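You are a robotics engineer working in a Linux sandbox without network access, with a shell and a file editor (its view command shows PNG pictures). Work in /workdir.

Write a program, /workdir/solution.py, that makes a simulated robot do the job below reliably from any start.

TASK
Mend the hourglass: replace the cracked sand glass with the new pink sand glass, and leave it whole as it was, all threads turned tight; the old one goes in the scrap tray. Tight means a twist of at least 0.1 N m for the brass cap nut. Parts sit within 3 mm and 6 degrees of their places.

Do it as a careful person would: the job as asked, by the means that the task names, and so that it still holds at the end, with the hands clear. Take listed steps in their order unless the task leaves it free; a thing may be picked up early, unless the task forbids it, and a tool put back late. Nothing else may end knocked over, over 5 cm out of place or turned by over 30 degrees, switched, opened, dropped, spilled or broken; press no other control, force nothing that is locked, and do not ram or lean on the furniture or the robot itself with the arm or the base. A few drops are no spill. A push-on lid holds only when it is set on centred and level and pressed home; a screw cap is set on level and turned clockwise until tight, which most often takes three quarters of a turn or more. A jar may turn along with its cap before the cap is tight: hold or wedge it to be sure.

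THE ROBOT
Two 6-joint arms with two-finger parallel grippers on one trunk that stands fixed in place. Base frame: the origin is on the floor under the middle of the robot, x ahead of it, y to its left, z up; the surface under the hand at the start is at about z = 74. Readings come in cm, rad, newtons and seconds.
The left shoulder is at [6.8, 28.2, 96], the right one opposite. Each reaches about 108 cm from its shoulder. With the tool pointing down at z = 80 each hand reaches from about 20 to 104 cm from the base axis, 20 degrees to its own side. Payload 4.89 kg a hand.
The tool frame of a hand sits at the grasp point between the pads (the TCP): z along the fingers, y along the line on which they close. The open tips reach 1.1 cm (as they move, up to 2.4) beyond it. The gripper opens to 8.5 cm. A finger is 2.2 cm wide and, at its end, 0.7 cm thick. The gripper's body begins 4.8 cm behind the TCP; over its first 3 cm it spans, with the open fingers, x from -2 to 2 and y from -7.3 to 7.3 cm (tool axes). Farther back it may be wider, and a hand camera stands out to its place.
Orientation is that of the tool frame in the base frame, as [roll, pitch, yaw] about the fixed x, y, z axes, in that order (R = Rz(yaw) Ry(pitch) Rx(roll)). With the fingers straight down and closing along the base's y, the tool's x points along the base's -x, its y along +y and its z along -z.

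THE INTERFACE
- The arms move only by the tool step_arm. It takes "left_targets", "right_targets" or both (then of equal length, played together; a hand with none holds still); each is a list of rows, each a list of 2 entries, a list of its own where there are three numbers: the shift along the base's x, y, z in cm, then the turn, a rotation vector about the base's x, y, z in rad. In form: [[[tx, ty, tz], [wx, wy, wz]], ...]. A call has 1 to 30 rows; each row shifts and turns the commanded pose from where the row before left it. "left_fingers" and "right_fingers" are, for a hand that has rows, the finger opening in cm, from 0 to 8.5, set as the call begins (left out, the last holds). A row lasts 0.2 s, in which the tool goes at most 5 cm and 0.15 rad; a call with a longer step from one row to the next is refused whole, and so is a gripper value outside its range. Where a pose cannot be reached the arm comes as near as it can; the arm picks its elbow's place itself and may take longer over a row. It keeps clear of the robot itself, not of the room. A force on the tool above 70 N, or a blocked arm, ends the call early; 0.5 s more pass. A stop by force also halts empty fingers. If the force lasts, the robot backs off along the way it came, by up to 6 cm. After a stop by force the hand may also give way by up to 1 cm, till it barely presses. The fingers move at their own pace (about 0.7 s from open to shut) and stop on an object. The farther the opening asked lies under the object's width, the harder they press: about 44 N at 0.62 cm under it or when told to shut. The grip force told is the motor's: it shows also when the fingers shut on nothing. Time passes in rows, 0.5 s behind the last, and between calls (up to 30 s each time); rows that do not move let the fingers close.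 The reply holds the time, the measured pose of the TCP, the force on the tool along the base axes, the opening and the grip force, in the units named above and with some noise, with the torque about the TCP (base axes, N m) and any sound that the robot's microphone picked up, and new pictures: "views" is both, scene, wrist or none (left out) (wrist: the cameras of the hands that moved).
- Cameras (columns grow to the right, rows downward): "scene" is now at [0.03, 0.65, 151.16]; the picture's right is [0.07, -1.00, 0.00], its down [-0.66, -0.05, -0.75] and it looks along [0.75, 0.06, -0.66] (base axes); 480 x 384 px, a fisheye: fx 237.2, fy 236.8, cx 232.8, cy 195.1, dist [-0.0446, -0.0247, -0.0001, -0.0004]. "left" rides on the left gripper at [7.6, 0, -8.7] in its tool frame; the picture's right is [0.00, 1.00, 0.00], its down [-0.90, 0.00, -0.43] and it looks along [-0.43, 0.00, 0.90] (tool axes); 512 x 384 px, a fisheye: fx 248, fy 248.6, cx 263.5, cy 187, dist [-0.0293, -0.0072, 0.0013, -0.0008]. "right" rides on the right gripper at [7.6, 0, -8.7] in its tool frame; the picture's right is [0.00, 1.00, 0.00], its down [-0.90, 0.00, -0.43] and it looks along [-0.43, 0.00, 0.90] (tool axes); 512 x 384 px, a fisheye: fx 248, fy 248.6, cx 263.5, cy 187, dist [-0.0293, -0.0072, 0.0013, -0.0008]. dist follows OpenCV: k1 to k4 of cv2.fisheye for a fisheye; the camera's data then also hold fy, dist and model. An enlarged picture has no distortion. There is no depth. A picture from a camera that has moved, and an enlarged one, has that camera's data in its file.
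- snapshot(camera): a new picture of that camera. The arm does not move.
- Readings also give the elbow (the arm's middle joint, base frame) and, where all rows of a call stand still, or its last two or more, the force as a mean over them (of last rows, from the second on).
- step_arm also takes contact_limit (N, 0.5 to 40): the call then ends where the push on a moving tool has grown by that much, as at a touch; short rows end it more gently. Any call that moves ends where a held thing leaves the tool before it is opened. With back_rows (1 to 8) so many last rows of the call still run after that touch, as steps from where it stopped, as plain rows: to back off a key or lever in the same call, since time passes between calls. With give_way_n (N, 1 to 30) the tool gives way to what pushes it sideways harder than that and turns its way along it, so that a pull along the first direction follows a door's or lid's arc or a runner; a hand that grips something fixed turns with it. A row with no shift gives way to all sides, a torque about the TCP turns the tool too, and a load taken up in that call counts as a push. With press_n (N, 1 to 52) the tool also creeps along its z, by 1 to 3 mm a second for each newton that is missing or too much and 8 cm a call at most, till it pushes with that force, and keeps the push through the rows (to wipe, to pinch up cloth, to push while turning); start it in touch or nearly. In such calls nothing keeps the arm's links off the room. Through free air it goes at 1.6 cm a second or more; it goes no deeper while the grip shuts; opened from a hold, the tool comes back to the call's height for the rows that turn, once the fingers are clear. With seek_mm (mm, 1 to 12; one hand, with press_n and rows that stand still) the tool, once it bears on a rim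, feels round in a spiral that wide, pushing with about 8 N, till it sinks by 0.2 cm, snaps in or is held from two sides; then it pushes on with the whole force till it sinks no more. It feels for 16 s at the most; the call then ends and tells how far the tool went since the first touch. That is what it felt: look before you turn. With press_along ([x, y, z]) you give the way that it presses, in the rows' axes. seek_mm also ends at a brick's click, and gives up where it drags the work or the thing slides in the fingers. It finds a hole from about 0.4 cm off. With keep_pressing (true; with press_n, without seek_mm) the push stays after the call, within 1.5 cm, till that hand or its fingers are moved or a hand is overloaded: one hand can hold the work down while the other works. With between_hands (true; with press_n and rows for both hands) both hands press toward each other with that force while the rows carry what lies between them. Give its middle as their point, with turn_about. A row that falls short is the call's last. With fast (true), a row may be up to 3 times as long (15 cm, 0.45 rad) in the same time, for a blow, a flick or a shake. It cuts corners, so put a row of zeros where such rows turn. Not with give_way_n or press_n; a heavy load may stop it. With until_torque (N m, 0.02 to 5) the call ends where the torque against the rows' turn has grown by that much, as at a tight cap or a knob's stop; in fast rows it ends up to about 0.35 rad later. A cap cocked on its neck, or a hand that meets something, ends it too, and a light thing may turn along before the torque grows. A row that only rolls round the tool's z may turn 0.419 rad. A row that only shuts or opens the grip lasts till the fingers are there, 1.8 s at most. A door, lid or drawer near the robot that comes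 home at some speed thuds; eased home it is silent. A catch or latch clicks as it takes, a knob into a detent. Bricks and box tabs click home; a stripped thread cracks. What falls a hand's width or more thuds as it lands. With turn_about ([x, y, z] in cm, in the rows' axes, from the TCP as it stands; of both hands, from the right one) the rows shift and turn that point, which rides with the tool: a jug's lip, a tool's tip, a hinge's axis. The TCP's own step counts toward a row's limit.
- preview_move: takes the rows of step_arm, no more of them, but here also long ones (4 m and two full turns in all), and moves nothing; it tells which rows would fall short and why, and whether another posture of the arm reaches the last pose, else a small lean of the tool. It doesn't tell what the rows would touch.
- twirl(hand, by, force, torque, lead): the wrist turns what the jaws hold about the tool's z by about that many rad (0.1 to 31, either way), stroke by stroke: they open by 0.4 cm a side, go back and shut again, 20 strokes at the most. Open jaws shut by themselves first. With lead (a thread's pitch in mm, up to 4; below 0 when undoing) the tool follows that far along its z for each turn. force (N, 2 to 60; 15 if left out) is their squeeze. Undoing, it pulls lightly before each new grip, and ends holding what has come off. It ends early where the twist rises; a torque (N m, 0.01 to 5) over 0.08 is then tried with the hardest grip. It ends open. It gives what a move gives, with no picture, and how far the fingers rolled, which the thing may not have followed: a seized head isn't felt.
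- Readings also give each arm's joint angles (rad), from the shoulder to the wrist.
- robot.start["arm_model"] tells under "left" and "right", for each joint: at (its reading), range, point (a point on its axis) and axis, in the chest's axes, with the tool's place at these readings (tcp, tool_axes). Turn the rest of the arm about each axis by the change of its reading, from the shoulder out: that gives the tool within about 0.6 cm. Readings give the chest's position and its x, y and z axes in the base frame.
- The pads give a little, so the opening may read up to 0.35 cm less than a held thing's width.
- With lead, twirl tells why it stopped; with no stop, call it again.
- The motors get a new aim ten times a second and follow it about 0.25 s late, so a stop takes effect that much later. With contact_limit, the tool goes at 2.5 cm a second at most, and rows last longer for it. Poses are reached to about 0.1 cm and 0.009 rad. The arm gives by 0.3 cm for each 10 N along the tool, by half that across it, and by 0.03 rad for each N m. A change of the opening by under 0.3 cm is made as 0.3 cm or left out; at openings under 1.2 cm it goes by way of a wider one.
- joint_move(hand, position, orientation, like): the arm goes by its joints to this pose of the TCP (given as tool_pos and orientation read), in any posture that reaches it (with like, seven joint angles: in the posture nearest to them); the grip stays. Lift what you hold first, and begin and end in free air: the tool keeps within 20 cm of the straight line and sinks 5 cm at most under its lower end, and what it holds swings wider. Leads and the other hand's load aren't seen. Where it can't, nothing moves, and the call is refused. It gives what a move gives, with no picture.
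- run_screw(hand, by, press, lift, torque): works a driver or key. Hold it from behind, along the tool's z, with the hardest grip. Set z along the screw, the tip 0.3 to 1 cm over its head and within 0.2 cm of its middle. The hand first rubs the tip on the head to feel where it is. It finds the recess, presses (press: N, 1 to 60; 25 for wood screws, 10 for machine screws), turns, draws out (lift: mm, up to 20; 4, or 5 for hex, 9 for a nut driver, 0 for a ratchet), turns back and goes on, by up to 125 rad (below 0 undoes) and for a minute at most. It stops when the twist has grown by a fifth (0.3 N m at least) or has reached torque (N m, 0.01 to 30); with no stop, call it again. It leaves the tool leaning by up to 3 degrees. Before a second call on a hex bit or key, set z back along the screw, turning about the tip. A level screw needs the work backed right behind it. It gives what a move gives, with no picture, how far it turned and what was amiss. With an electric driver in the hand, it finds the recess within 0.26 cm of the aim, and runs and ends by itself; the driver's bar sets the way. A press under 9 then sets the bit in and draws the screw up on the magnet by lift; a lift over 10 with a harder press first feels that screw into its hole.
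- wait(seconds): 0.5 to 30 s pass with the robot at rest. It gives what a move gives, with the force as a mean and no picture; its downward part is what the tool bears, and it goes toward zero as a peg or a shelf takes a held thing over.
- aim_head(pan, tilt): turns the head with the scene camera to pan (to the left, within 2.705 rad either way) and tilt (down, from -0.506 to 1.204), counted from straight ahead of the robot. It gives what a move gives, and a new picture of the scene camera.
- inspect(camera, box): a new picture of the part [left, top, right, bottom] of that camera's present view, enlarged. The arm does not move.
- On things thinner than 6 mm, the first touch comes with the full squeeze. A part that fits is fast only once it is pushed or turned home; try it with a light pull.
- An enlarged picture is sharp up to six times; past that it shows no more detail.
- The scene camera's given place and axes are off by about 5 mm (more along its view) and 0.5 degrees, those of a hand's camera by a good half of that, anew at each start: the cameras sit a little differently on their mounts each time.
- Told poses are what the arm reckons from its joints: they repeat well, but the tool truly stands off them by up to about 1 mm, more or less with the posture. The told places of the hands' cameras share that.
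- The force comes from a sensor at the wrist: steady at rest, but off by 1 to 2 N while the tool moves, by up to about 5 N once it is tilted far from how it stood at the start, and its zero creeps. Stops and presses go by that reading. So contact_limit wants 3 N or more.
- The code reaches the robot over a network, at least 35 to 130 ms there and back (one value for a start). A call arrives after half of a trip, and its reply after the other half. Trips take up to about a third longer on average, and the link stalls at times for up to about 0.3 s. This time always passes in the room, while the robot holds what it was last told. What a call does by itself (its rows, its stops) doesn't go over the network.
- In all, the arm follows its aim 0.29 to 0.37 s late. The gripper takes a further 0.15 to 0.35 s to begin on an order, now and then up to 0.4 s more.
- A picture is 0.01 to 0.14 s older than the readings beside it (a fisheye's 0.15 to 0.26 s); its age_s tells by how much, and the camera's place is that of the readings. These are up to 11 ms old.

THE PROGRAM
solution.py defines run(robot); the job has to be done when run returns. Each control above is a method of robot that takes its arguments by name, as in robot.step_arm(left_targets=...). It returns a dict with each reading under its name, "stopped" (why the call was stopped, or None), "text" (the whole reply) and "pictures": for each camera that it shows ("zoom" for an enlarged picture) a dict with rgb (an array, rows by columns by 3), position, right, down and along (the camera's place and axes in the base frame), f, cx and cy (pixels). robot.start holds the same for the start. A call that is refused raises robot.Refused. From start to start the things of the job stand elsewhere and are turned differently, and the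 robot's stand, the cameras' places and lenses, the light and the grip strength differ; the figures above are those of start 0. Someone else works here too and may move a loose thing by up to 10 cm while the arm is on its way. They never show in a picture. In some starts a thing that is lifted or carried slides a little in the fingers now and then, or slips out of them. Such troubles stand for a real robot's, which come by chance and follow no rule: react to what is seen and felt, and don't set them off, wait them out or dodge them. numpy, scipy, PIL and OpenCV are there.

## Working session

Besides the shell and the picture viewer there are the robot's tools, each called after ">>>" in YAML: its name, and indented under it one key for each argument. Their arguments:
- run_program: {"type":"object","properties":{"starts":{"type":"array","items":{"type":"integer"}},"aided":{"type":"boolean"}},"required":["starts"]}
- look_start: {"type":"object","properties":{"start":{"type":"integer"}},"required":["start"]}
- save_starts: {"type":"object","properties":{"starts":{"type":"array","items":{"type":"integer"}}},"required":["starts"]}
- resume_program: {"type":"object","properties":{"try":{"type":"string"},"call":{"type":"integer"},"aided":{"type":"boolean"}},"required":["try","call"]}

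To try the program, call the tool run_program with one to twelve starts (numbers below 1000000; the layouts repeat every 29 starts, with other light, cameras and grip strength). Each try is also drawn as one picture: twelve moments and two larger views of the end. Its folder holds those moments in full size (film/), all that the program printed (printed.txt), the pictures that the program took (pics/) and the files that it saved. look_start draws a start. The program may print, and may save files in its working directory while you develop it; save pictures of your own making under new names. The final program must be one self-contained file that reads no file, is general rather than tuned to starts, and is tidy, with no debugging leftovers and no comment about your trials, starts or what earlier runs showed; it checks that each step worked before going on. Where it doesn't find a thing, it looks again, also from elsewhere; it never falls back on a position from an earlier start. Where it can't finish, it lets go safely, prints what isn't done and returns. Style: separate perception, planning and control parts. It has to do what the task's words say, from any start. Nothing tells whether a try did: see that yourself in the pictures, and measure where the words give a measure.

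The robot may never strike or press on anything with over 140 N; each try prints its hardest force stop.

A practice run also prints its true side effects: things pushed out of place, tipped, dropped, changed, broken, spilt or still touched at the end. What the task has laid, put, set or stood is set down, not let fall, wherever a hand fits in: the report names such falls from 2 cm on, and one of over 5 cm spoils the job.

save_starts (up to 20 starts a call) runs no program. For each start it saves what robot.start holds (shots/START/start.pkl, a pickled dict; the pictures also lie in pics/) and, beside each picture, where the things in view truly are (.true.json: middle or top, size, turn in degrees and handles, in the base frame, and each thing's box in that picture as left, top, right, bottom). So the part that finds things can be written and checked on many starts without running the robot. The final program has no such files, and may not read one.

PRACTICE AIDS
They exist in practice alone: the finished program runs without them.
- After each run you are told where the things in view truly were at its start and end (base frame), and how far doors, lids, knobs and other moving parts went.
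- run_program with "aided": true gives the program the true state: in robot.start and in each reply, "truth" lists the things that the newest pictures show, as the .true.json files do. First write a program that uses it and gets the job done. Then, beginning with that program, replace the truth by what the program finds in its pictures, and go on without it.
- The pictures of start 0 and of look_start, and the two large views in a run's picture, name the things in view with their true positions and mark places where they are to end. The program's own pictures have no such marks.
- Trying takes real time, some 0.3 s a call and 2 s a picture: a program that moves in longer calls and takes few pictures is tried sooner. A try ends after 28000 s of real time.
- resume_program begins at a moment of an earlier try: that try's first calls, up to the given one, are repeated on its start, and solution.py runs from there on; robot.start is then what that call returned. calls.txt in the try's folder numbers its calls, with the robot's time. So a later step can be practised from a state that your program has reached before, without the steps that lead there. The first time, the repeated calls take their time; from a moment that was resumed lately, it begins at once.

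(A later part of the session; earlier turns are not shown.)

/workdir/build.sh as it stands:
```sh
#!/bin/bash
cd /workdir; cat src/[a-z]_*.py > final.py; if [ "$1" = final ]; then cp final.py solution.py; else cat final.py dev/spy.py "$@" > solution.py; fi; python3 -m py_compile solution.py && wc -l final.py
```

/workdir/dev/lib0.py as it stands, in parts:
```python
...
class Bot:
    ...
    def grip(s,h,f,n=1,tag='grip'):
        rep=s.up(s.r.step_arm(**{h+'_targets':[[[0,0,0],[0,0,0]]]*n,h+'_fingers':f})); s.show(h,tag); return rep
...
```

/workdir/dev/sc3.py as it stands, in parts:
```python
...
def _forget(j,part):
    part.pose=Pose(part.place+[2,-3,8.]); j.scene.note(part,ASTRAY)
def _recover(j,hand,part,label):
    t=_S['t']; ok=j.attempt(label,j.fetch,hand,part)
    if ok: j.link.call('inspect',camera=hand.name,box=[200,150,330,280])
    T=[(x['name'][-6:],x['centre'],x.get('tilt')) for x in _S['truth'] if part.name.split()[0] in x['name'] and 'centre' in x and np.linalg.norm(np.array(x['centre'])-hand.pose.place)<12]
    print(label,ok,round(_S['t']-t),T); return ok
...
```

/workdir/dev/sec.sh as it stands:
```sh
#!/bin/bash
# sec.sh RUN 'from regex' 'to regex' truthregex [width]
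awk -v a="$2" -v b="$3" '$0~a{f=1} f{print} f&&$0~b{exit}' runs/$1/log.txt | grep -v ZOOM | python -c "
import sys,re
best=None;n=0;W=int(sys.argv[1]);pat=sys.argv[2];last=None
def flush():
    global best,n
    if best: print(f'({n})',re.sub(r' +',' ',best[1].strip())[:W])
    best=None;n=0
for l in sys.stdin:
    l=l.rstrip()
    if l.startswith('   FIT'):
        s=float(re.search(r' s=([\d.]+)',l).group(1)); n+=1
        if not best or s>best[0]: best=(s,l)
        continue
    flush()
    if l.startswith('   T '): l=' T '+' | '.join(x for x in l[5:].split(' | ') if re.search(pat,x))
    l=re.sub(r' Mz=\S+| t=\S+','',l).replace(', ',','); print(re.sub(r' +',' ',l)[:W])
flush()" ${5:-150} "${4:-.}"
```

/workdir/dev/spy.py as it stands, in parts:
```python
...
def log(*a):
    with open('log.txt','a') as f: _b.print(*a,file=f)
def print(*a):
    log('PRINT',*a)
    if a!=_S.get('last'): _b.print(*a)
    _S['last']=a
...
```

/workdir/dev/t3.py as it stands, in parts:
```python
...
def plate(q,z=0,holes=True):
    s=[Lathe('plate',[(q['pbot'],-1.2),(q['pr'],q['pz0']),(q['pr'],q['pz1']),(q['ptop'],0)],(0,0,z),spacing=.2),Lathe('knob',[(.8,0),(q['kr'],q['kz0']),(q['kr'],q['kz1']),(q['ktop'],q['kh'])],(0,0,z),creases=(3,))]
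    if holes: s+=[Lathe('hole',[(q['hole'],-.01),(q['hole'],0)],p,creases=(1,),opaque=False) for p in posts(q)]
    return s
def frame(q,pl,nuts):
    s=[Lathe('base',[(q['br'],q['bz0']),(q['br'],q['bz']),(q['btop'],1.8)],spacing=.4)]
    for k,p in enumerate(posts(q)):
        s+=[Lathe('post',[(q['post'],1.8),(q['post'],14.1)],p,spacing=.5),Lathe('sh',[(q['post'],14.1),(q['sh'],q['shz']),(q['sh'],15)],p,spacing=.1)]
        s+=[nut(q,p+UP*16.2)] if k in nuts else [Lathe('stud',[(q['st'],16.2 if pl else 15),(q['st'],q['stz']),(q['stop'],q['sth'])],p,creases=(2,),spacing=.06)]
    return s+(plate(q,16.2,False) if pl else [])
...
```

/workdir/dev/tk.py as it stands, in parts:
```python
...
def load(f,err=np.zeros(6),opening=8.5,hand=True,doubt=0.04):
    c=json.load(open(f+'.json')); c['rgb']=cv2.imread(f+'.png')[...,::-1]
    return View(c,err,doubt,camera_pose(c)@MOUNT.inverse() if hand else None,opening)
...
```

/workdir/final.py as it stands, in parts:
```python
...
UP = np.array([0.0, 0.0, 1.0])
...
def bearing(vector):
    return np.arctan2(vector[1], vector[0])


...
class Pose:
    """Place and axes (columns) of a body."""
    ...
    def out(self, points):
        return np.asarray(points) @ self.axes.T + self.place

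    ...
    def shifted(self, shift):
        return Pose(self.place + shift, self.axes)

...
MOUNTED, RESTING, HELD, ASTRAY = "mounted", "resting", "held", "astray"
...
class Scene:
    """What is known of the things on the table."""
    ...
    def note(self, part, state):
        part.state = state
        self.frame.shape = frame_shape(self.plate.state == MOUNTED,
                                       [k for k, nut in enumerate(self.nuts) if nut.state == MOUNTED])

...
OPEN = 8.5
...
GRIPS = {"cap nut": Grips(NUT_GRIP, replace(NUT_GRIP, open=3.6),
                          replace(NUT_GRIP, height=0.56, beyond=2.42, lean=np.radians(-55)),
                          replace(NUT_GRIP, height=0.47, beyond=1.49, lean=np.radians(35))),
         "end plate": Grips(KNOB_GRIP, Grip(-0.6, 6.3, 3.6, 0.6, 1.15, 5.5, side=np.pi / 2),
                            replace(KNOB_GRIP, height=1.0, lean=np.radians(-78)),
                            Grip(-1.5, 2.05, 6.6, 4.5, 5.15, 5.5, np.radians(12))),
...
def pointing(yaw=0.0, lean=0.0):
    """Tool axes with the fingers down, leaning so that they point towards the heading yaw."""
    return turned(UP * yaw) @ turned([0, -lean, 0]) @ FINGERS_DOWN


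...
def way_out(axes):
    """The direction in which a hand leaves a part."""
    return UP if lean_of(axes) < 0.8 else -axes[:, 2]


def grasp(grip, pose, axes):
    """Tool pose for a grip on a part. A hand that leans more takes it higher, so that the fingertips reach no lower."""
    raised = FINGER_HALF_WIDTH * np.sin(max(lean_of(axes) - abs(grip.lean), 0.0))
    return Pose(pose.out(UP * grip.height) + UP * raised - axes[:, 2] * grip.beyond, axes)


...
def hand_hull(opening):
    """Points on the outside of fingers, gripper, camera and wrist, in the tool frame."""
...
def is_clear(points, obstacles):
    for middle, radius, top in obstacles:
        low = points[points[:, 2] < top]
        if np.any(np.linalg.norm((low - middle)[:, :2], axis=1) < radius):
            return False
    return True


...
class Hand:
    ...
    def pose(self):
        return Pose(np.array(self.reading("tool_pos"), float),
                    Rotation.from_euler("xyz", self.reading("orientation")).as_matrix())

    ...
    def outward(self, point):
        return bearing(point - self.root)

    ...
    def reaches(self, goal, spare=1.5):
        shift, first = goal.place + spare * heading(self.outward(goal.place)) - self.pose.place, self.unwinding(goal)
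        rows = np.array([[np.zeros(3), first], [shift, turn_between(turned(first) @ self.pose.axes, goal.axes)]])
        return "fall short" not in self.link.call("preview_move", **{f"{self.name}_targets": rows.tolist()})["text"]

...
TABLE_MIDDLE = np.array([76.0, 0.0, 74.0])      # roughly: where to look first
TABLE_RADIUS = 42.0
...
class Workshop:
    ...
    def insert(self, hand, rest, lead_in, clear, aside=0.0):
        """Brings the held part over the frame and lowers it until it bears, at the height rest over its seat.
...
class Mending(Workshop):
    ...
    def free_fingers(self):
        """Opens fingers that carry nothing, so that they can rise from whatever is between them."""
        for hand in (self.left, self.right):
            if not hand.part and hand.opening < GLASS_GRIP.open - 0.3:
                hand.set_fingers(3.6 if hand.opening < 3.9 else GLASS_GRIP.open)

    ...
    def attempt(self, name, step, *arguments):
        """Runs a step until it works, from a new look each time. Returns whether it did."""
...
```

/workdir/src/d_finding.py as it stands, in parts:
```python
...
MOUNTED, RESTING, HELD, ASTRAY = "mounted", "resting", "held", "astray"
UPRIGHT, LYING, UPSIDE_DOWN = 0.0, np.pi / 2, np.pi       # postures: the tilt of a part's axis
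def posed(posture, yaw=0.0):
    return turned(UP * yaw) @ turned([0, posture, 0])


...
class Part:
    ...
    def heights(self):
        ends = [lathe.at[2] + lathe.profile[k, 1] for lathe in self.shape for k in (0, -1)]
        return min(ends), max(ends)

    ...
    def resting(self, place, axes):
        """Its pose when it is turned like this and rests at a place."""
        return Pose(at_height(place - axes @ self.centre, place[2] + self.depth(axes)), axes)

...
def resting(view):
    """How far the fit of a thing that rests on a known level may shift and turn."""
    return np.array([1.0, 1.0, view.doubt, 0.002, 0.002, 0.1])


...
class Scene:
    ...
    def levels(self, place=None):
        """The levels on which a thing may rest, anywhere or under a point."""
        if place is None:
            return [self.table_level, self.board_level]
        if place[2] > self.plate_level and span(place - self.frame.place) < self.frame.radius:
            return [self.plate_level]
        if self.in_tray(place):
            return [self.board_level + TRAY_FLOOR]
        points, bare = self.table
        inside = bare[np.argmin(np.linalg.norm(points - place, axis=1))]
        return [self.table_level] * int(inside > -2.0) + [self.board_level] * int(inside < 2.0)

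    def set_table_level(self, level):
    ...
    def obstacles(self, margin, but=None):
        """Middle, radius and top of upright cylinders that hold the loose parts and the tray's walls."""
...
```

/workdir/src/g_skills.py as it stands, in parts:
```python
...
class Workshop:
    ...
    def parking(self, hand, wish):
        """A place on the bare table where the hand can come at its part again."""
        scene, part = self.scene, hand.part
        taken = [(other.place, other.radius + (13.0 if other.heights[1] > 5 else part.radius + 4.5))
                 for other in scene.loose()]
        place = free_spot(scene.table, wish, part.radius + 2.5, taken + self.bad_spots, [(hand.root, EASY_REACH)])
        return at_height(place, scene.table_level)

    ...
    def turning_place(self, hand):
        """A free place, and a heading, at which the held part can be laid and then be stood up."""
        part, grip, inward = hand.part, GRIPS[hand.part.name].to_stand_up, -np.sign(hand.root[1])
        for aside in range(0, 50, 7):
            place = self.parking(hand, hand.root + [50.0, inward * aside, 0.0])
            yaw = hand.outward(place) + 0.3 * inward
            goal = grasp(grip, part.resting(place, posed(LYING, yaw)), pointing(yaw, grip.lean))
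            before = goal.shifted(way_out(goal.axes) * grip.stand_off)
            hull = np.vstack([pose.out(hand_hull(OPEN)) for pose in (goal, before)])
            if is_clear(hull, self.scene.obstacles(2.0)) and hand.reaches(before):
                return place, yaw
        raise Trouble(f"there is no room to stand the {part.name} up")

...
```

View /workdir/runs/030_start12/film.png

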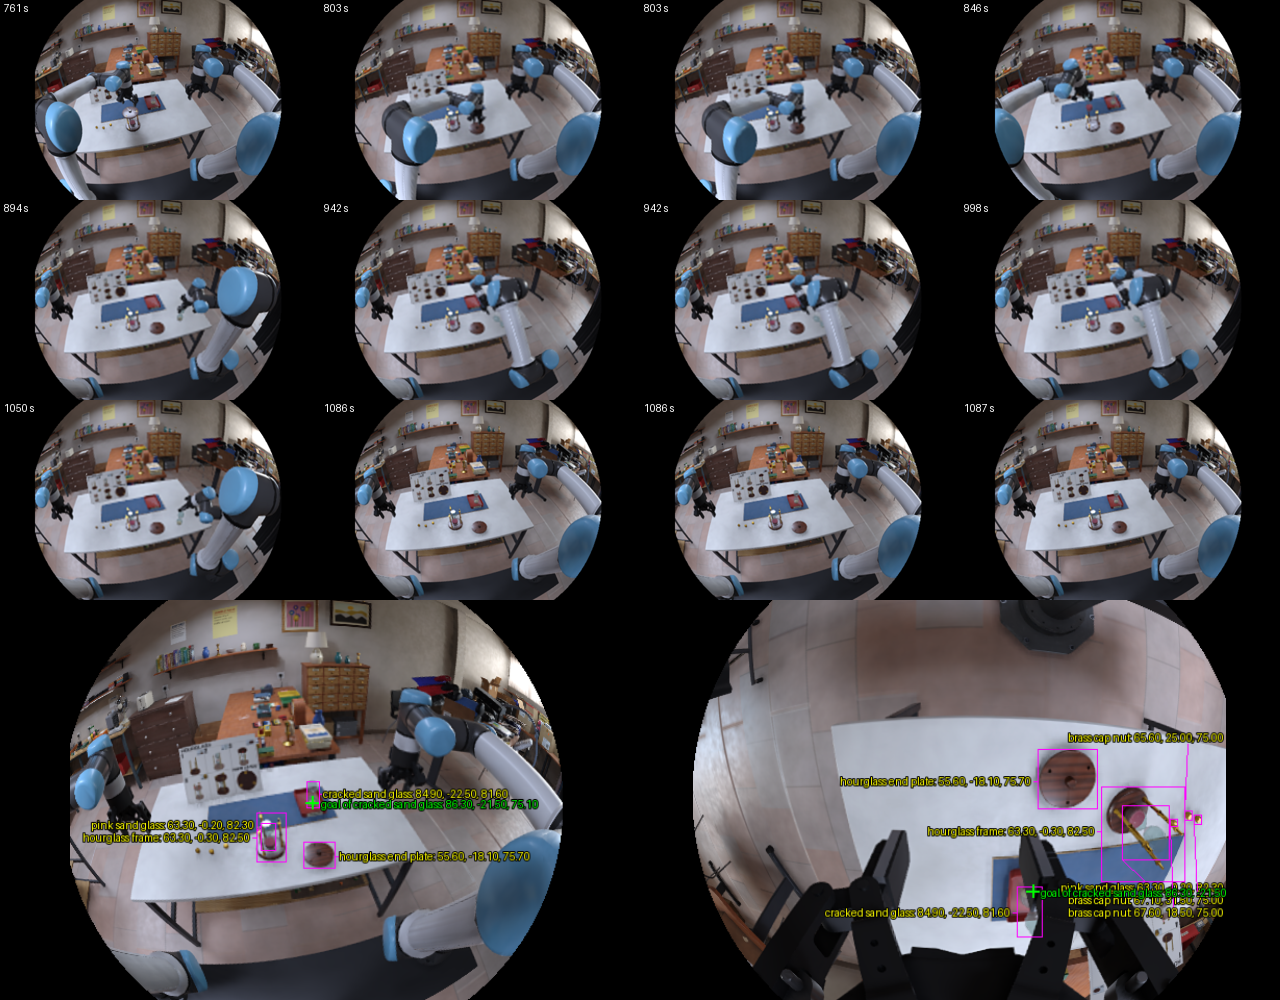

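```bash
cd /workdir && python - <<'E'
s=open('src/d_finding.py').read()
s=s.replace('''        points, bare = self.table
        inside = bare[np.argmin(np.linalg.norm(points - place, axis=1))]
        return [self.table_level] * int(inside > -2.0) + [self.board_level] * int(inside < 2.0)
''','''        return [self.table_level] * int(self.room(place) > -2.0) + [self.board_level] * int(self.room(place) < 2.0)

    def room(self, place):
        """How far inside the bare part of the table a place is."""
        points, bare = self.table
        return bare[np.argmin(np.linalg.norm(points - place, axis=1))]
''')
open('src/d_finding.py','w').write(s)
s=open('src/g_skills.py').read()
s=s.replace('''        for aside in range(0, 50, 7):
            place = self.parking(hand, hand.root + [50.0, inward * aside, 0.0])
            yaw = hand.outward(place) + 0.3 * inward
            goal = grasp(grip, part.resting(place, posed(LYING, yaw)), pointing(yaw, grip.lean))
            before = goal.shifted(way_out(goal.axes) * grip.stand_off)
            hull = np.vstack([pose.out(hand_hull(OPEN)) for pose in (goal, before)])
            if is_clear(hull, self.scene.obstacles(2.0)) and hand.reaches(before):
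                return place, yaw
''','''        for aside, swerve in product(range(0, 50, 7), (0.3, 0.0, -0.3, 0.7)):
            place = self.parking(hand, hand.root + [50.0, inward * aside, 0.0])
            yaw = hand.outward(place) + swerve * inward
            lying = part.resting(place, posed(LYING, yaw))
            goal = grasp(grip, lying, pointing(yaw, grip.lean))
            before = goal.shifted(way_out(goal.axes) * grip.stand_off)
            hull = np.vstack([part.hull(lying), goal.out(hand_hull(OPEN)), before.out(hand_hull(OPEN))])
            on_table = self.scene.room(lying.out(UP * part.heights[1])) > 1.0
            if on_table and is_clear(hull, self.scene.obstacles(2.0)) and hand.reaches(before):
                return place, yaw
''')
open('src/g_skills.py','w').write(s)
E
cat dev/sc_common.py - > dev/sc3.py <<'E'
def scenario(j,steps):
    h=j.left; s=j.scene; n=s.new_glass
    def once(f,*a):
        try: f(*a)
        except Trouble as t: print('prep',t); log('TB',' < '.join(f.name for f in _tb.extract_tb(_s.exc_info()[2])[::-1])); j.free_fingers()
    j.attempt('off',j.take_plate_off)
    j.attempt('out',j.take_out,h,n)
    once(_lay,j,h,n); _forget(j,n); _recover(j,h,n,'pink lying')
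    f=s.frame.pose.place
    once(_drop,j,h,n,f+[2,14,27],(0,-0.6,0))
    if h.part: h.part=None; n.state=ASTRAY
    j.attempt('in',j.put_new_glass_in)
E
python dev/res.py 025_start12 11 dev/sc3.py
```

```text
1792 final.py
screw nut 1 tight call 470
```

>>> resume_program:
  try: "025_start12"
  call: 470
  aided: true

```text
start 12: the program ran to its end; ended at 900 s after 91 calls; force stops 0; side effects: none; picture: runs/031_start12/film.png
truly, at the start (base frame, cm): hourglass frame middle [82.5, -1.7, 83.2], turned -88.0 degrees; pink sand glass middle [87.9, 11.6, 81.2], turned -88.0 degrees; hourglass end plate middle [82.5, -1.7, 90.7], turned -88.0 degrees; brass cap nut middle [87.2, -1.5, 91.9], turned -88.0 degrees; brass cap nut middle [80.0, 2.3, 91.9], turned -88.0 degrees; brass cap nut middle [80.3, -5.8, 91.9], turned -88.0 degrees; cracked sand glass middle [82.5, -1.7, 83.0], turned -88.0 degrees; scrap tray top [86.3, -21.5, 75.1], turned -88.0 degrees
truly, at the end (base frame, cm): hourglass frame middle [63.3, -0.3, 82.5], turned -70.0 degrees; pink sand glass middle [63.3, -0.3, 82.3], turned -125.0 degrees; hourglass end plate middle [55.6, -18.1, 75.7], turned -84.0 degrees; brass cap nut middle [67.1, 31.5, 75.0], turned -152.0 degrees; brass cap nut middle [65.6, 25.0, 75.0], turned -159.0 degrees; brass cap nut middle [67.6, 18.5, 75.0], turned -143.0 degrees; cracked sand glass middle [84.7, -22.4, 81.6], turned -135.0 degrees; scrap tray top [86.3, -21.5, 75.1], turned -88.0 degrees; blue work board middle [85.5, -1.5, 74.3], turned -88.0 degrees; scrap tray middle [86.3, -21.5, 76.2], turned -88.0 degrees
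prep there is no room to stand the pink glass up
pink lying True 0 [(' glass', [63.3, -0.3, 98.5], 1)]
```

```bash
cd /workdir; dev/sec.sh 031_start12 'STEP out' 'END' pink | grep -v "^(" | tail -75 | cut -c1-170 | awk '!(/preview/ && s++>5)'
```

```text
== STEP out 802.6
[26] travel.cross.go l p=[55.56,-18.0,99.09] tilt=[8. 0.] q6=-0.166 F=[-1.0,-0.1,-0.5] w=3.6 g=0.0
[27] travel.cross.go l p=[63.17,-0.3,99.02] tilt=[1. 1.] q6=-0.188 F=[-1.2,0.1,-0.2] w=8.53 g=0.0
[28] find.travel.go l p=[63.25,-0.34,98.01] tilt=[0. 0.] q6=-0.19 F=[-0.5,-0.4,0.3] w=8.53 g=0.2
 T pink [63.3,-0.3,82.3] -107.0 0
[31] travel.cross.go l p=[63.24,-0.34,99.05] tilt=[ 2. -1.] q6=-0.19 F=[-0.4,-0.2,-0.9] w=8.53 g=0.2
[32] travel.cross.go l p=[60.14,-0.28,99.87] tilt=[ 2. -1.] q6=0.463 F=[-0.5,0.4,0.3] w=8.53 g=0.0
 T pink [63.3,-0.3,82.3] -107.0 0
[35] travel.cross.go l p=[62.95,-0.01,96.55] tilt=[ 228. -192.] q6=-0.26 F=[-0.3,0.7,1.4] w=5.92 g=0.1
[36] take_out.take.go l p=[62.96,-0.06,91.48] tilt=[ 235. -193.] q6=-0.257 F=[-0.2,1.0,1.8] w=5.92 g=0.1
[37] take_out.take.go l p=[62.93,-0.09,87.0] tilt=[ 233. -186.] q6=-0.265 F=[-0.2,0.6,1.1] w=5.92 g=0.2
[38] take.close_on.set_fingers l p=[62.94,-0.08,87.02] tilt=[ 235. -188.] q6=-0.265 F=[0.0,1.2,3.7] w=4.85 g=25.6
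[39] take_out.rise.go l p=[63.0,-0.09,101.61] tilt=[ 235. -188.] q6=-0.265 F=[-0.1,1.0,0.0] w=4.85 g=25.8
[40] take_out.rise.go l p=[62.97,-0.08,103.15] tilt=[ 237. -187.] q6=-0.265 F=[0.0,0.6,-0.4] w=4.85 g=25.0
 T pink [63.3,-0.3,98.5] -107.0 1
 HOLD pink glass shift [-0.03 -0.09 0.05] turn [-0.33 -0.11 0. ] at [-0.01 -0.07 1.2 ]
 T pink [63.3,-0.3,98.5] -107.0 1
 HOLD pink glass shift [-0. 0.01 0. ] turn [ 0.02 0. -0.08] at [-0.01 -0.06 1.21]
PRINT prep there is no room to stand the pink glass up
TB turning_place < _lay < once
== STEP pink lying 830.1
 T pink [63.3,-0.3,98.5] -107.0 1
 HOLD pink glass shift [-0.08 -0.04 0.16] turn [-0.01 0.34 -0.06] at [-0.09 -0.1 1.37]
 T pink [63.3,-0.3,98.5] -107.0 1
PRINT pink lying True 0 [(' glass',[63.3,-0.3,98.5],1)]
 T pink [63.3,-0.3,98.5] -107.0 1
 HOLD pink glass shift [ 0.06 0.02 -0.1 ] turn [ 0.12 -0.33 -0.1 ] at [-0.04 -0.07 1.27]
[47] travel.cross.go l p=[65.18,13.75,103.05] tilt=[ 228. -186.] q6=-0.49 F=[0.2,0.2,-0.1] w=4.85 g=25.5
[48] _drop.travel.go l p=[65.25,13.69,101.04] tilt=[ 236. -189.] q6=-0.49 F=[-0.3,0.4,-0.1] w=4.85 g=25.4
[49] scenario.once._drop l p=[65.18,11.27,101.08] tilt=[ 235. -187.] q6=-0.45 F=[0.5,0.8,1.1] w=6.47 g=0.0 EXTRA ['heard: thud']
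DROPPED the pink glass has left the fingers
== STEP in 837.5
[51] travel.cross.go l p=[60.27,-0.3,99.77] tilt=[2. 2.] q6=0.473 F=[-0.5,0.4,0.4] w=8.47 g=0.1
 T pink [65.5,13.0,80.5] -111.0 0
[54] travel.cross.go l p=[57.46,15.1,109.98] tilt=[-0. 2.] q6=-0.232 F=[-0.6,-0.3,0.1] w=8.47 g=0.0
 T pink [65.5,13.0,80.5] -111.0 0
[58] travel.cross.go l p=[65.09,13.21,99.13] tilt=[ 273. -134.] q6=-0.22 F=[0.5,1.4,0.8] w=5.88 g=0.0
[59] find.travel.go l p=[65.11,13.19,97.2] tilt=[ 273. -134.] q6=-0.22 F=[0.1,0.9,1.2] w=5.88 g=0.1
[60] find.travel.go l p=[65.1,13.12,92.07] tilt=[ 265. -131.] q6=-0.22 F=[-0.2,0.5,1.1] w=5.88 g=0.0
 T pink [65.5,13.0,80.5] -111.0 0
[64] pick_up.take.go l p=[65.14,13.1,89.72] tilt=[ 274. -133.] q6=-0.22 F=[0.2,0.5,1.4] w=5.88 g=0.1
[65] pick_up.take.go l p=[65.13,13.1,85.16] tilt=[ 274. -133.] q6=-0.218 F=[0.3,0.5,1.4] w=5.88 g=0.1
[66] take.close_on.set_fingers l p=[65.14,13.11,85.17] tilt=[ 274. -136.] q6=-0.22 F=[-0.1,0.8,4.0] w=4.85 g=25.6
[67] pick_up.rise.go l p=[65.08,13.08,86.73] tilt=[ 273. -134.] q6=-0.218 F=[-0.2,0.6,-0.1] w=4.85 g=25.5
 T pink [65.5,12.9,82.1] -111.0 1
 HOLD pink glass shift [-0.05 -0.08 0.07] turn [-0.4 0.02 0.09] at [-0.03 -0.06 1.16]
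[70] travel.cross.go l p=[65.12,13.08,103.43] tilt=[ 273. -134.] q6=-0.218 F=[0.4,0.5,-0.1] w=4.85 g=25.0
[71] travel.cross.go l p=[62.94,0.02,103.39] tilt=[ 227. -198.] q6=-0.264 F=[-0.1,1.0,-0.1] w=4.85 g=25.4
 T pink [63.2,-0.2,98.8] -125.0 0
 T pink [63.2,-0.2,98.8] -125.0 0
 HOLD pink glass shift [ 0.03 -0.01 -0.03] turn [-0.01 -0.17 -0.09] at [ 0. -0.07 1.14]
[75] put_new_glass_in.insert.go l p=[63.06,0.03,103.46] tilt=[ 227. -197.] q6=-0.264 F=[-0.1,0.9,-0.1] w=4.85 g=25.8
[76] put_new_glass_in.insert.go l p=[63.02,-0.05,88.69] tilt=[ 227. -197.] q6=-0.262 F=[0.0,0.5,0.2] w=4.85 g=25.4
[77] put_new_glass_in.insert.go l p=[63.06,-0.04,88.25] tilt=[ 228. -198.] q6=-0.262 F=[0.0,0.9,0.3] w=4.85 g=25.6
[78] insert.settle.go l p=[62.96,0.06,88.32] tilt=[ 228. -198.] q6=-0.264 F=[0.1,0.1,0.2] w=4.85 g=25.4
[79] insert.settle.go l p=[62.96,0.06,88.31] tilt=[ 227. -197.] q6=-0.264 F=[0.1,0.7,0.0] w=4.85 g=25.6
[80] insert.settle.go l p=[62.96,0.06,88.28] tilt=[ 233. -203.] q6=-0.272 F=[0.4,0.4,0.1] w=4.85 g=25.5
[81] insert.lower.go l p=[62.98,-0.02,86.97] tilt=[ 234. -201.] q6=-0.262 F=[-0.2,-0.1,1.7] w=4.85 g=25.2 STOP stopped in row 14 (left hand): the forc
[82] put_new_glass_in.let_go.set_fingers l p=[62.98,-0.02,86.97] tilt=[ 234. -201.] q6=-0.262 F=[0.0,0.3,1.0] w=5.92 g=0.0
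[83] put_new_glass_in.let_go.go l p=[62.91,-0.0,97.0] tilt=[ 234. -201.] q6=-0.262 F=[-0.3,0.9,0.5] w=5.92 g=0.1
[85] travel.cross.go l p=[63.28,-0.25,97.96] tilt=[-4. -2.] q6=-0.194 F=[-0.4,0.4,0.1] w=8.53 g=0.1
 T pink [63.3,-0.3,82.3] -125.0 0
[88] travel.cross.go l p=[63.26,-0.26,98.99] tilt=[-2. -3.] q6=-0.194 F=[-1.0,0.6,-0.5] w=8.53 g=0.0
[89] travel.cross.go l p=[60.25,-0.25,99.82] tilt=[-5. -2.] q6=0.471 F=[-0.5,0.2,-0.4] w=8.53 g=0.1
 T pink [63.3,-0.3,82.3] -125.0 0
END 899.1 20.838894837
```

```bash
cd /workdir && cat > dev/tp.py <<'E'
import sys,pickle; sys.path.insert(0,'.')
from final import *
d=pickle.load(open('runs/025_start12/state_11.pkl','rb'))
s=Scene(d['level']); t=np.arange(-TABLE_RADIUS,TABLE_RADIUS,0.5); pts=TABLE_MIDDLE+np.stack([*np.meshgrid(t,t),np.zeros((len(t),)*2)],-1)
s.table=(pts.reshape(-1,3),d['bare']/4); s.tray=Pose(*d['tray'])
for p,(st,pose) in zip([s.frame,s.plate,*s.nuts,s.old_glass,s.new_glass],d['parts']): p.pose=Pose(*pose); s.note(p,st)
s.plate.pose=Pose(np.array([55.6,-18,75.9])); s.note(s.plate,RESTING); s.note(s.new_glass,HELD)
np.set_printoptions(precision=1,suppress=True)
class H: root=np.array([6,42,96.]); part=s.new_glass
class W: scene=s; bad_spots=[]
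part=s.new_glass; grip=GRIPS[part.name].to_stand_up
for aside,swerve in product(range(0,50,7),(0.3,0,-0.3,0.7)):
    place=Workshop.parking(W,H,H.root+[50,-aside,0]); yaw=bearing(place-H.root)-swerve
    lying=part.resting(place,posed(LYING,yaw)); goal=grasp(grip,lying,pointing(yaw,grip.lean)); before=goal.shifted(way_out(goal.axes)*grip.stand_off)
    hull=np.vstack([part.hull(lying),goal.out(hand_hull(OPEN)),before.out(hand_hull(OPEN))])
    print(aside,swerve,place,goal.place,s.room(lying.out(UP*part.heights[1])),[ (o[0][:2].round(),round(o[1],1)) for o in s.obstacles(2.0) if not is_clear(hull,[o])][:2])
cv2.imwrite('tmp/bare.png',cv2.resize((d['bare'].reshape(len(t),-1).T[::-1,::-1].astype(float)*2+128).clip(0,255).astype('u1'),None,fx=3,fy=3))
E
python dev/tp.py | head -16
```

```text
0 0.3 [56.  36.5 74. ] [63.8 33.1 77.1] 8.0 [(array([67., 32.]), np.float64(3.1)), (array([66., 25.]), np.float64(3.1))]
0 0 [56.  36.5 74. ] [64.4 35.6 77.1] 6.0 [(array([67., 32.]), np.float64(3.1))]
0 -0.3 [56.  36.5 74. ] [64.3 38.1 77.1] 3.0 [(array([67., 32.]), np.float64(3.1))]
0 0.7 [56.  36.5 74. ] [61.9 30.4 77.1] 8.75 [(array([67., 32.]), np.float64(3.1))]
7 0.3 [56. 35. 74.] [63.7 31.4 77.1] 7.0 [(array([67., 32.]), np.float64(3.1)), (array([66., 25.]), np.float64(3.1))]
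7 0 [56. 35. 74.] [64.4 33.8 77.1] 7.75 [(array([67., 32.]), np.float64(3.1)), (array([66., 25.]), np.float64(3.1))]
7 -0.3 [56. 35. 74.] [64.4 36.4 77.1] 5.0 [(array([67., 32.]), np.float64(3.1))]
7 0.7 [56. 35. 74.] [61.7 28.7 77.1] 9.0 [(array([63., -0.]), np.float64(8.0)), (array([67., 32.]), np.float64(3.1))]
14 0.3 [56. 28. 74.] [63.1 23.4 77.1] 7.25 [(array([66., 25.]), np.float64(3.1))]
14 0 [56. 28. 74.] [64.2 25.7 77.1] 6.0 [(array([67., 32.]), np.float64(3.1)), (array([66., 25.]), np.float64(3.1))]
14 -0.3 [56. 28. 74.] [64.5 28.2 77.1] 5.5 [(array([67., 32.]), np.float64(3.1)), (array([66., 25.]), np.float64(3.1))]
14 0.7 [56. 28. 74.] [60.8 21.  77.1] 10.5 [(array([63., -0.]), np.float64(8.0)), (array([66., 25.]), np.float64(3.1))]
21 0.3 [56. 21. 74.] [62.5 15.5 77.1] 9.5 [(array([63., -0.]), np.float64(8.0)), (array([68., 19.]), np.float64(3.1))]
21 0 [56. 21. 74.] [63.8 17.7 77.1] 7.5 [(array([66., 25.]), np.float64(3.1)), (array([68., 19.]), np.float64(3.1))]
21 -0.3 [56. 21. 74.] [64.5 20.2 77.1] 6.0 [(array([66., 25.]), np.float64(3.1)), (array([68., 19.]), np.float64(3.1))]
21 0.7 [56. 21. 74.] [59.9 13.4 77.1] 12.5 [(array([63., -0.]), np.float64(8.0))]
```

View /workdir/tmp/bare.png

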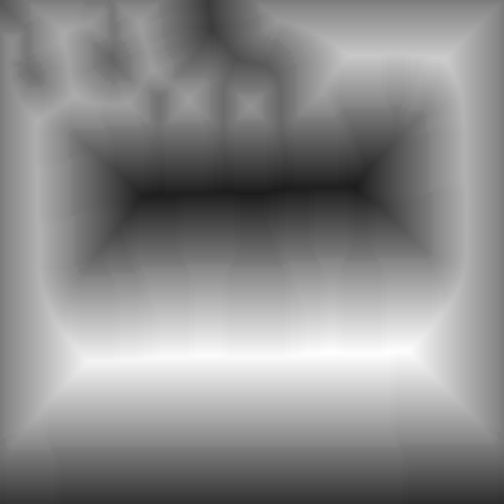

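```bash
cd /workdir && python - <<'E'
s=open('src/g_skills.py').read()
s=s.replace('''        for aside, swerve in product(range(0, 50, 7), (0.3, 0.0, -0.3, 0.7)):
            place = self.parking(hand, hand.root + [50.0, inward * aside, 0.0])
''','''        for ahead, aside, swerve in product((50, 44), range(0, 50, 7), (0.3, 0.0, -0.3, 0.7)):
            place = self.parking(hand, hand.root + [ahead, inward * aside, 0.0])
''')
s=s.replace('''goal.out(hand_hull(OPEN)), before.out(hand_hull(OPEN))])''','''goal.out(hand_hull(grip.open)), before.out(hand_hull(grip.open))])''')
s=s.replace('''is_clear(hull, self.scene.obstacles(2.0))''','''is_clear(hull, self.scene.obstacles(1.5))''')
open('src/g_skills.py','w').write(s)
E
./build.sh; sed -i 's/hand_hull(OPEN)/hand_hull(grip.open)/g; s/obstacles(2.0)/obstacles(1.5)/; s/for aside,swerve in product(range/for ahead,aside,swerve in product((50,44),range/; s/\[50,-aside/[ahead,-aside/' dev/tp.py; python dev/tp.py | grep '\[\]$'
python - <<'E'
s=open('/workdir/dev/sc3.py').read()
s=s.replace('''    once(_drop,j,h,n,f+[2,14,27],(0,-0.6,0))
    if h.part: h.part=None; n.state=ASTRAY
''','')
open('/workdir/dev/sc3.py','w').write(s)
E
python dev/res.py 025_start12 11 dev/sc3.py
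```

```text
1792 final.py
0 0.3 [50.  36.5 74. ] [57.7 33.  77.1] 9.5 []
0 0 [50.  36.5 74. ] [58.4 35.4 77.1] 6.5 []
0 -0.3 [50.  36.5 74. ] [58.4 38.  77.1] 3.0 []
7 0.3 [50. 35. 74.] [57.6 31.2 77.1] 11.0 []
7 0 [50. 35. 74.] [58.4 33.7 77.1] 8.0 []
7 -0.3 [50. 35. 74.] [58.4 36.2 77.1] 5.0 []
14 0 [50. 28. 74.] [58.1 25.4 77.1] 12.0 []
14 -0.3 [50. 28. 74.] [58.5 27.9 77.1] 11.5 []
21 -0.3 [50. 21. 74.] [58.4 19.8 77.1] 12.0 []
1792 final.py
screw nut 1 tight call 470
```

>>> resume_program:
  try: "025_start12"
  call: 470
  aided: true

```text
start 12: the program ran to its end; ended at 1348 s after 406 calls; force stops 0; side effects: hourglass lid is still touched; picture: runs/032_start12/film.png
truly, at the start (base frame, cm): hourglass frame middle [82.5, -1.7, 83.2], turned -88.0 degrees; pink sand glass middle [87.9, 11.6, 81.2], turned -88.0 degrees; hourglass end plate middle [82.5, -1.7, 90.7], turned -88.0 degrees; brass cap nut middle [87.2, -1.5, 91.9], turned -88.0 degrees; brass cap nut middle [80.0, 2.3, 91.9], turned -88.0 degrees; brass cap nut middle [80.3, -5.8, 91.9], turned -88.0 degrees; cracked sand glass middle [82.5, -1.7, 83.0], turned -88.0 degrees; scrap tray top [86.3, -21.5, 75.1], turned -88.0 degrees
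truly, at the end (base frame, cm): hourglass frame middle [63.3, -0.3, 82.5], turned -69.0 degrees; pink sand glass middle [63.3, -0.3, 82.3], turned -106.0 degrees; hourglass end plate middle [61.1, -6.2, 89.3], turned -55.0 degrees; brass cap nut middle [67.1, 31.5, 75.0], turned -152.0 degrees; brass cap nut middle [65.6, 25.0, 75.0], turned -159.0 degrees; brass cap nut middle [67.6, 18.5, 75.0], turned -143.0 degrees; cracked sand glass middle [84.7, -22.4, 81.6], turned -135.0 degrees; scrap tray top [86.3, -21.5, 75.1], turned -88.0 degrees; blue work board middle [85.5, -1.5, 74.3], turned -88.0 degrees; scrap tray middle [86.3, -21.5, 76.2], turned -88.0 degrees
Trouble in 'off': the end plate has left the fingers.
Trouble in 'off': the left hand cannot get at the end plate.
Trouble in 'out': the fingers came down on the pink glass.
prep the left hand cannot get at the pink glass
Trouble in 'pink lying': the pink glass is nowhere to be seen.
pink lying False 413 []
Trouble in 'in': the fingers came down on the pink glass.
```

View /workdir/runs/032_start12/film.png

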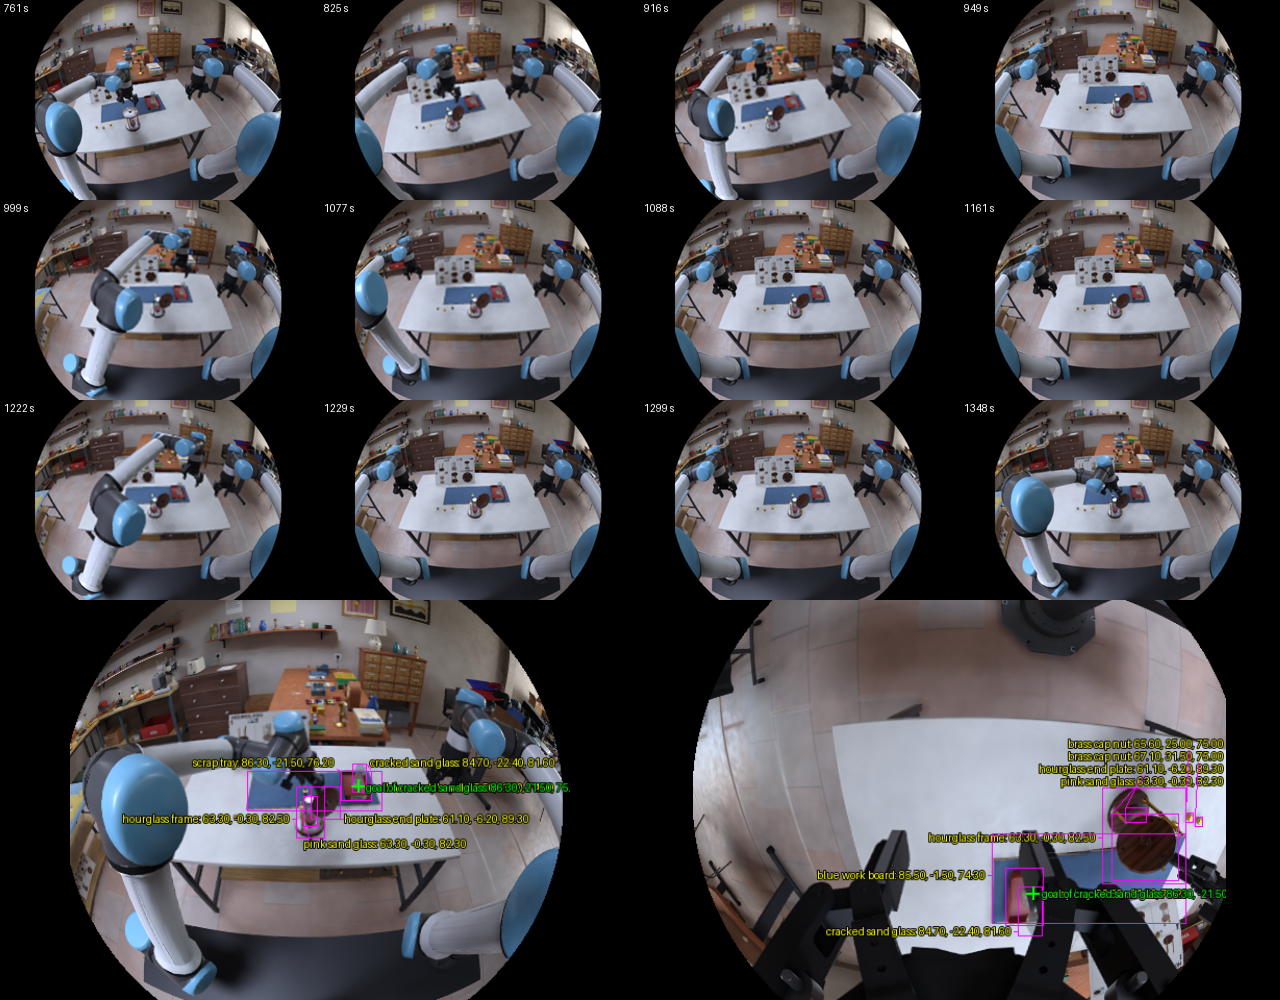

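```bash
cd /workdir; dev/sec.sh 032_start12 'STEP off' 'STEP out' plate | cut -c1-170 | awk '!(/preview/ && s++>5)' | head -90
```

```text
== STEP off 0
[2] travel.cross.go l p=[63.26,-0.33,98.01] tilt=[-6. -3.] q6=-0.188 F=[-0.8,0.3,0.0] w=8.53 g=0.1
 T plate [63.3,-0.3,90.0] -70.0 0
(7) FIT base [63.22 -0.31 74.04] yaw 20.4 tilt 0.0 d=[-0.01 0. 0.01] s=0.49 err= w=8.53 base:0.76 knob:0.42 plate:0.72 post1:0.23 stud0:0.36 stud1:0.28 st
[5] travel.cross.go l p=[63.2,-0.32,96.57] tilt=[2. 6.] q6=-0.194 F=[-0.4,0.5,0.0] w=3.6 g=0.0
[6] take_out.take.go l p=[63.2,-0.32,96.58] tilt=[-1. -4.] q6=-0.188 F=[-1.0,0.3,0.1] w=3.6 g=0.0
[7] take_out.take.go l p=[63.22,-0.3,92.81] tilt=[-1. -4.] q6=-0.188 F=[-1.1,0.2,0.4] w=3.6 g=0.1
[8] take.close_on.set_fingers l p=[63.23,-0.3,92.83] tilt=[2. 6.] q6=-0.185 F=[-0.9,0.5,0.1] w=2.08 g=33.3
[9] take_out.rise.go l p=[63.23,-0.28,96.49] tilt=[2. 6.] q6=-0.185 F=[-1.0,0.7,-1.2] w=2.08 g=33.6
 T plate [63.3,-0.4,93.7] -70.0 0
(2) FIT plate [63.21 -0.36 93.85] yaw 20.3 tilt 0.9 d=[-0.01 -0.06 -0.04] s=0.61 err= w=2.08 hole1:0.71 knob:0.30 plate:0.74
 HOLD end plate shift [-0.03 -0.02 0.04] turn [0.81 0.2 0.02] at [-0.03 -0.05 1.84]
[12] travel.cross.go l p=[63.21,-0.27,96.76] tilt=[2. 6.] q6=-0.185 F=[-0.9,1.0,-1.3] w=2.08 g=32.8
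[14] travel.cross.go l p=[59.92,-7.87,96.73] tilt=[10. 11.] q6=-0.175 F=[-0.2,0.5,-0.1] w=1.4 g=0.1 STOP stopped in row 5 (left hand): the held thing 
TB check_grip < play < go < cross < travel < set_down < park < take_plate_off < st
PRINT Trouble in 'off': the end plate has left the fingers.
[15] scenario.free_fingers.set_fingers l p=[59.93,-7.87,96.72] tilt=[9. 9.] q6=-0.175 F=[-0.2,0.8,0.3] w=3.6 g=0.1
== STEP off 785.6
[17] travel.cross.go l p=[59.93,-7.89,99.02] tilt=[10. 8.] q6=-0.175 F=[-0.4,-0.2,-0.1] w=3.6 g=0.1
[18] travel.cross.go l p=[60.25,-0.32,99.87] tilt=[-1. 0.] q6=0.464 F=[-1.4,0.4,-0.6] w=8.53 g=0.2
 T plate [61.0,-5.8,89.3] -47.0 77
(33) FIT plate [62.94 -0.32 89.86] yaw 22.3 tilt 18.2 d=[ 0.13 -0.01 -0.3 ] s=0.14 err= w=8.53 hole0:0.31 hole1:0.37 hole2:0.26 knob:0.13 plate:0.01
[21] travel.cross.go l p=[53.25,-1.76,109.97] tilt=[ 2. -1.] q6=-0.204 F=[-0.8,0.3,-0.5] w=8.53 g=0.1
 T plate [61.0,-5.8,89.3] -47.0 77
(24) FIT plate [63.14 -0.25 75.93] yaw 50.2 tilt 0.0 d=[ 0.13 0.17 -0. ] s=0.90 err= w=8.53 plate:0.90
TB choice < <lambda> < find < pick_up < fetch < take_out < take_plate_off < st
PRINT Trouble in 'off': the left hand cannot get at the end plate.
== STEP off 794.0
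TB choice < <lambda> < find < pick_up < fetch < take_out < take_plate_off < st
PRINT Trouble in 'off': the left hand cannot get at the end plate.
== STEP off 794.0
TB choice < <lambda> < find < pick_up < fetch < take_out < take_plate_off < st
PRINT Trouble in 'off': the left hand cannot get at the end plate.
== STEP off 794.0
TB choice < <lambda> < find < pick_up < fetch < take_out < take_plate_off < st
PRINT Trouble in 'off': the left hand cannot get at the end plate.
== STEP off 794.0
TB choice < <lambda> < find < pick_up < fetch < take_out < take_plate_off < st
PRINT Trouble in 'off': the left hand cannot get at the end plate.
== STEP out 794.0
```

```bash
cd /workdir && ls runs/032_start12/pics | head -12; cat dev/mont.py; cat dev/p1.py | head -40; cat dev/tk.py | head -40
```

```text
516_zoom.json
516_zoom.png
520_zoom.json
520_zoom.png
527_zoom.json
527_zoom.png
536_zoom.json
536_zoom.png
539_zoom.json
539_zoom.png
545_zoom.json
545_zoom.png
import sys,numpy as np,cv2
out=sys.argv[1]; cols=int(sys.argv[2]); fs=sys.argv[3:]
ims=[]
for f in fs:
    im=cv2.imread(f); c=np.zeros((512,512,3),np.uint8)
    s=min(512/im.shape[0],512/im.shape[1],1)
    if s<1: im=cv2.resize(im,None,fx=s,fy=s,interpolation=cv2.INTER_AREA)
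    c[:im.shape[0],:im.shape[1]]=im; cv2.putText(c,f.split('/')[-1][:-4],(4,16),0,0.5,(0,255,255),1); ims.append(c)
while len(ims)%cols: ims.append(ims[0]*0)
cv2.imwrite(out,np.vstack([np.hstack(ims[i:i+cols]) for i in range(0,len(ims),cols)]))
exec(open('/workdir/dev/st1.py').read().split("if __name__")[0])
def errs(run):
    L,Z=zooms(run); err={}; out={}
    for i,l in enumerate(L):
        if ' ZOOM ' in l: cam=re.search(r"'camera': '(\w+)'",l).group(1)
        m=re.search(r'err=\[(.*?)\]',l)
        if m: err[cam]=vec(m.group(1))
    return err
if __name__=='__main__':
    sc=Scene(74.); sc.frame.pose=Pose.upright([62.3,10.5,74],np.radians(5)); sc.note(sc.plate,ASTRAY)
    for n in sc.nuts: sc.note(n,ASTRAY)
    e=errs('021_start6')['left']; ims=[]
    for k in (481,484,487,490):
        v=load(f'runs/021_start6/pics/{k}_zoom',e); v.blockers=[(sc.frame.shape,sc.frame.pose)]
        t=time.time(); f=spot(v,sc.plate,np.array([60.,0,74]),14.,[74.],(),sc.plate.postures); print(k,f and desc(f),f and f.pose.axes[:,2],f and sup(f),round(time.time()-t,1))
        cv2.imwrite(f'/tmp/a{k}.png',draw(v,[(sc.plate.shape,f.pose)] if f else []))
import json,glob,sys,time,re
for _f in sorted(glob.glob('/workdir/src/[a-d]_*.py')): exec(open(_f).read())
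np.set_printoptions(precision=3,suppress=True,linewidth=200)
MOUNT=Pose(np.array([7.6,0,-8.7]),np.array([[0,1,0],[-0.9026,0,-0.4305],[-0.4305,0,0.9026]]).T)
def load(f,err=np.zeros(6),opening=8.5,hand=True,doubt=0.04):
    c=json.load(open(f+'.json')); c['rgb']=cv2.imread(f+'.png')[...,::-1]
    return View(c,err,doubt,camera_pose(c)@MOUNT.inverse() if hand else None,opening)
def draw(v,bodies,k=2):
    im=cv2.resize(v.rgb[...,::-1].astype('u1'),None,fx=k,fy=k,interpolation=cv2.INTER_CUBIC)
    for s,p in bodies:
        t=Trace(v,s,p)
        for u in t.pixels: cv2.circle(im,tuple(int(x) for x in np.round(((u+.5)*k-.5)*8)),6,(0,255,0),-1,shift=3)
    return im
def sup(f): return ' '.join(f'{k}:{v:.2f}' for k,v in sorted(f.support.items()))
def desc(f): return f'{f.pose.place} yaw {np.degrees(f.pose.yaw):.2f} tilt {np.degrees(f.pose.tilt):.2f} score {f.score:.2f}'
```

```bash
cd /workdir && ls runs/032_start12/pics/*.png | head -12 | xargs -n1 basename | tr '\n' ' '; python dev/mont.py tmp/m.png 3 $(ls runs/032_start12/pics/*.png | sed -n '3,8p')
```

```text
516_zoom.png 520_zoom.png 527_zoom.png 536_zoom.png 539_zoom.png 545_zoom.png 549_zoom.png 555_zoom.png 558_zoom.png 564_zoom.png 567_zoom.png 573_zoom.png 
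```

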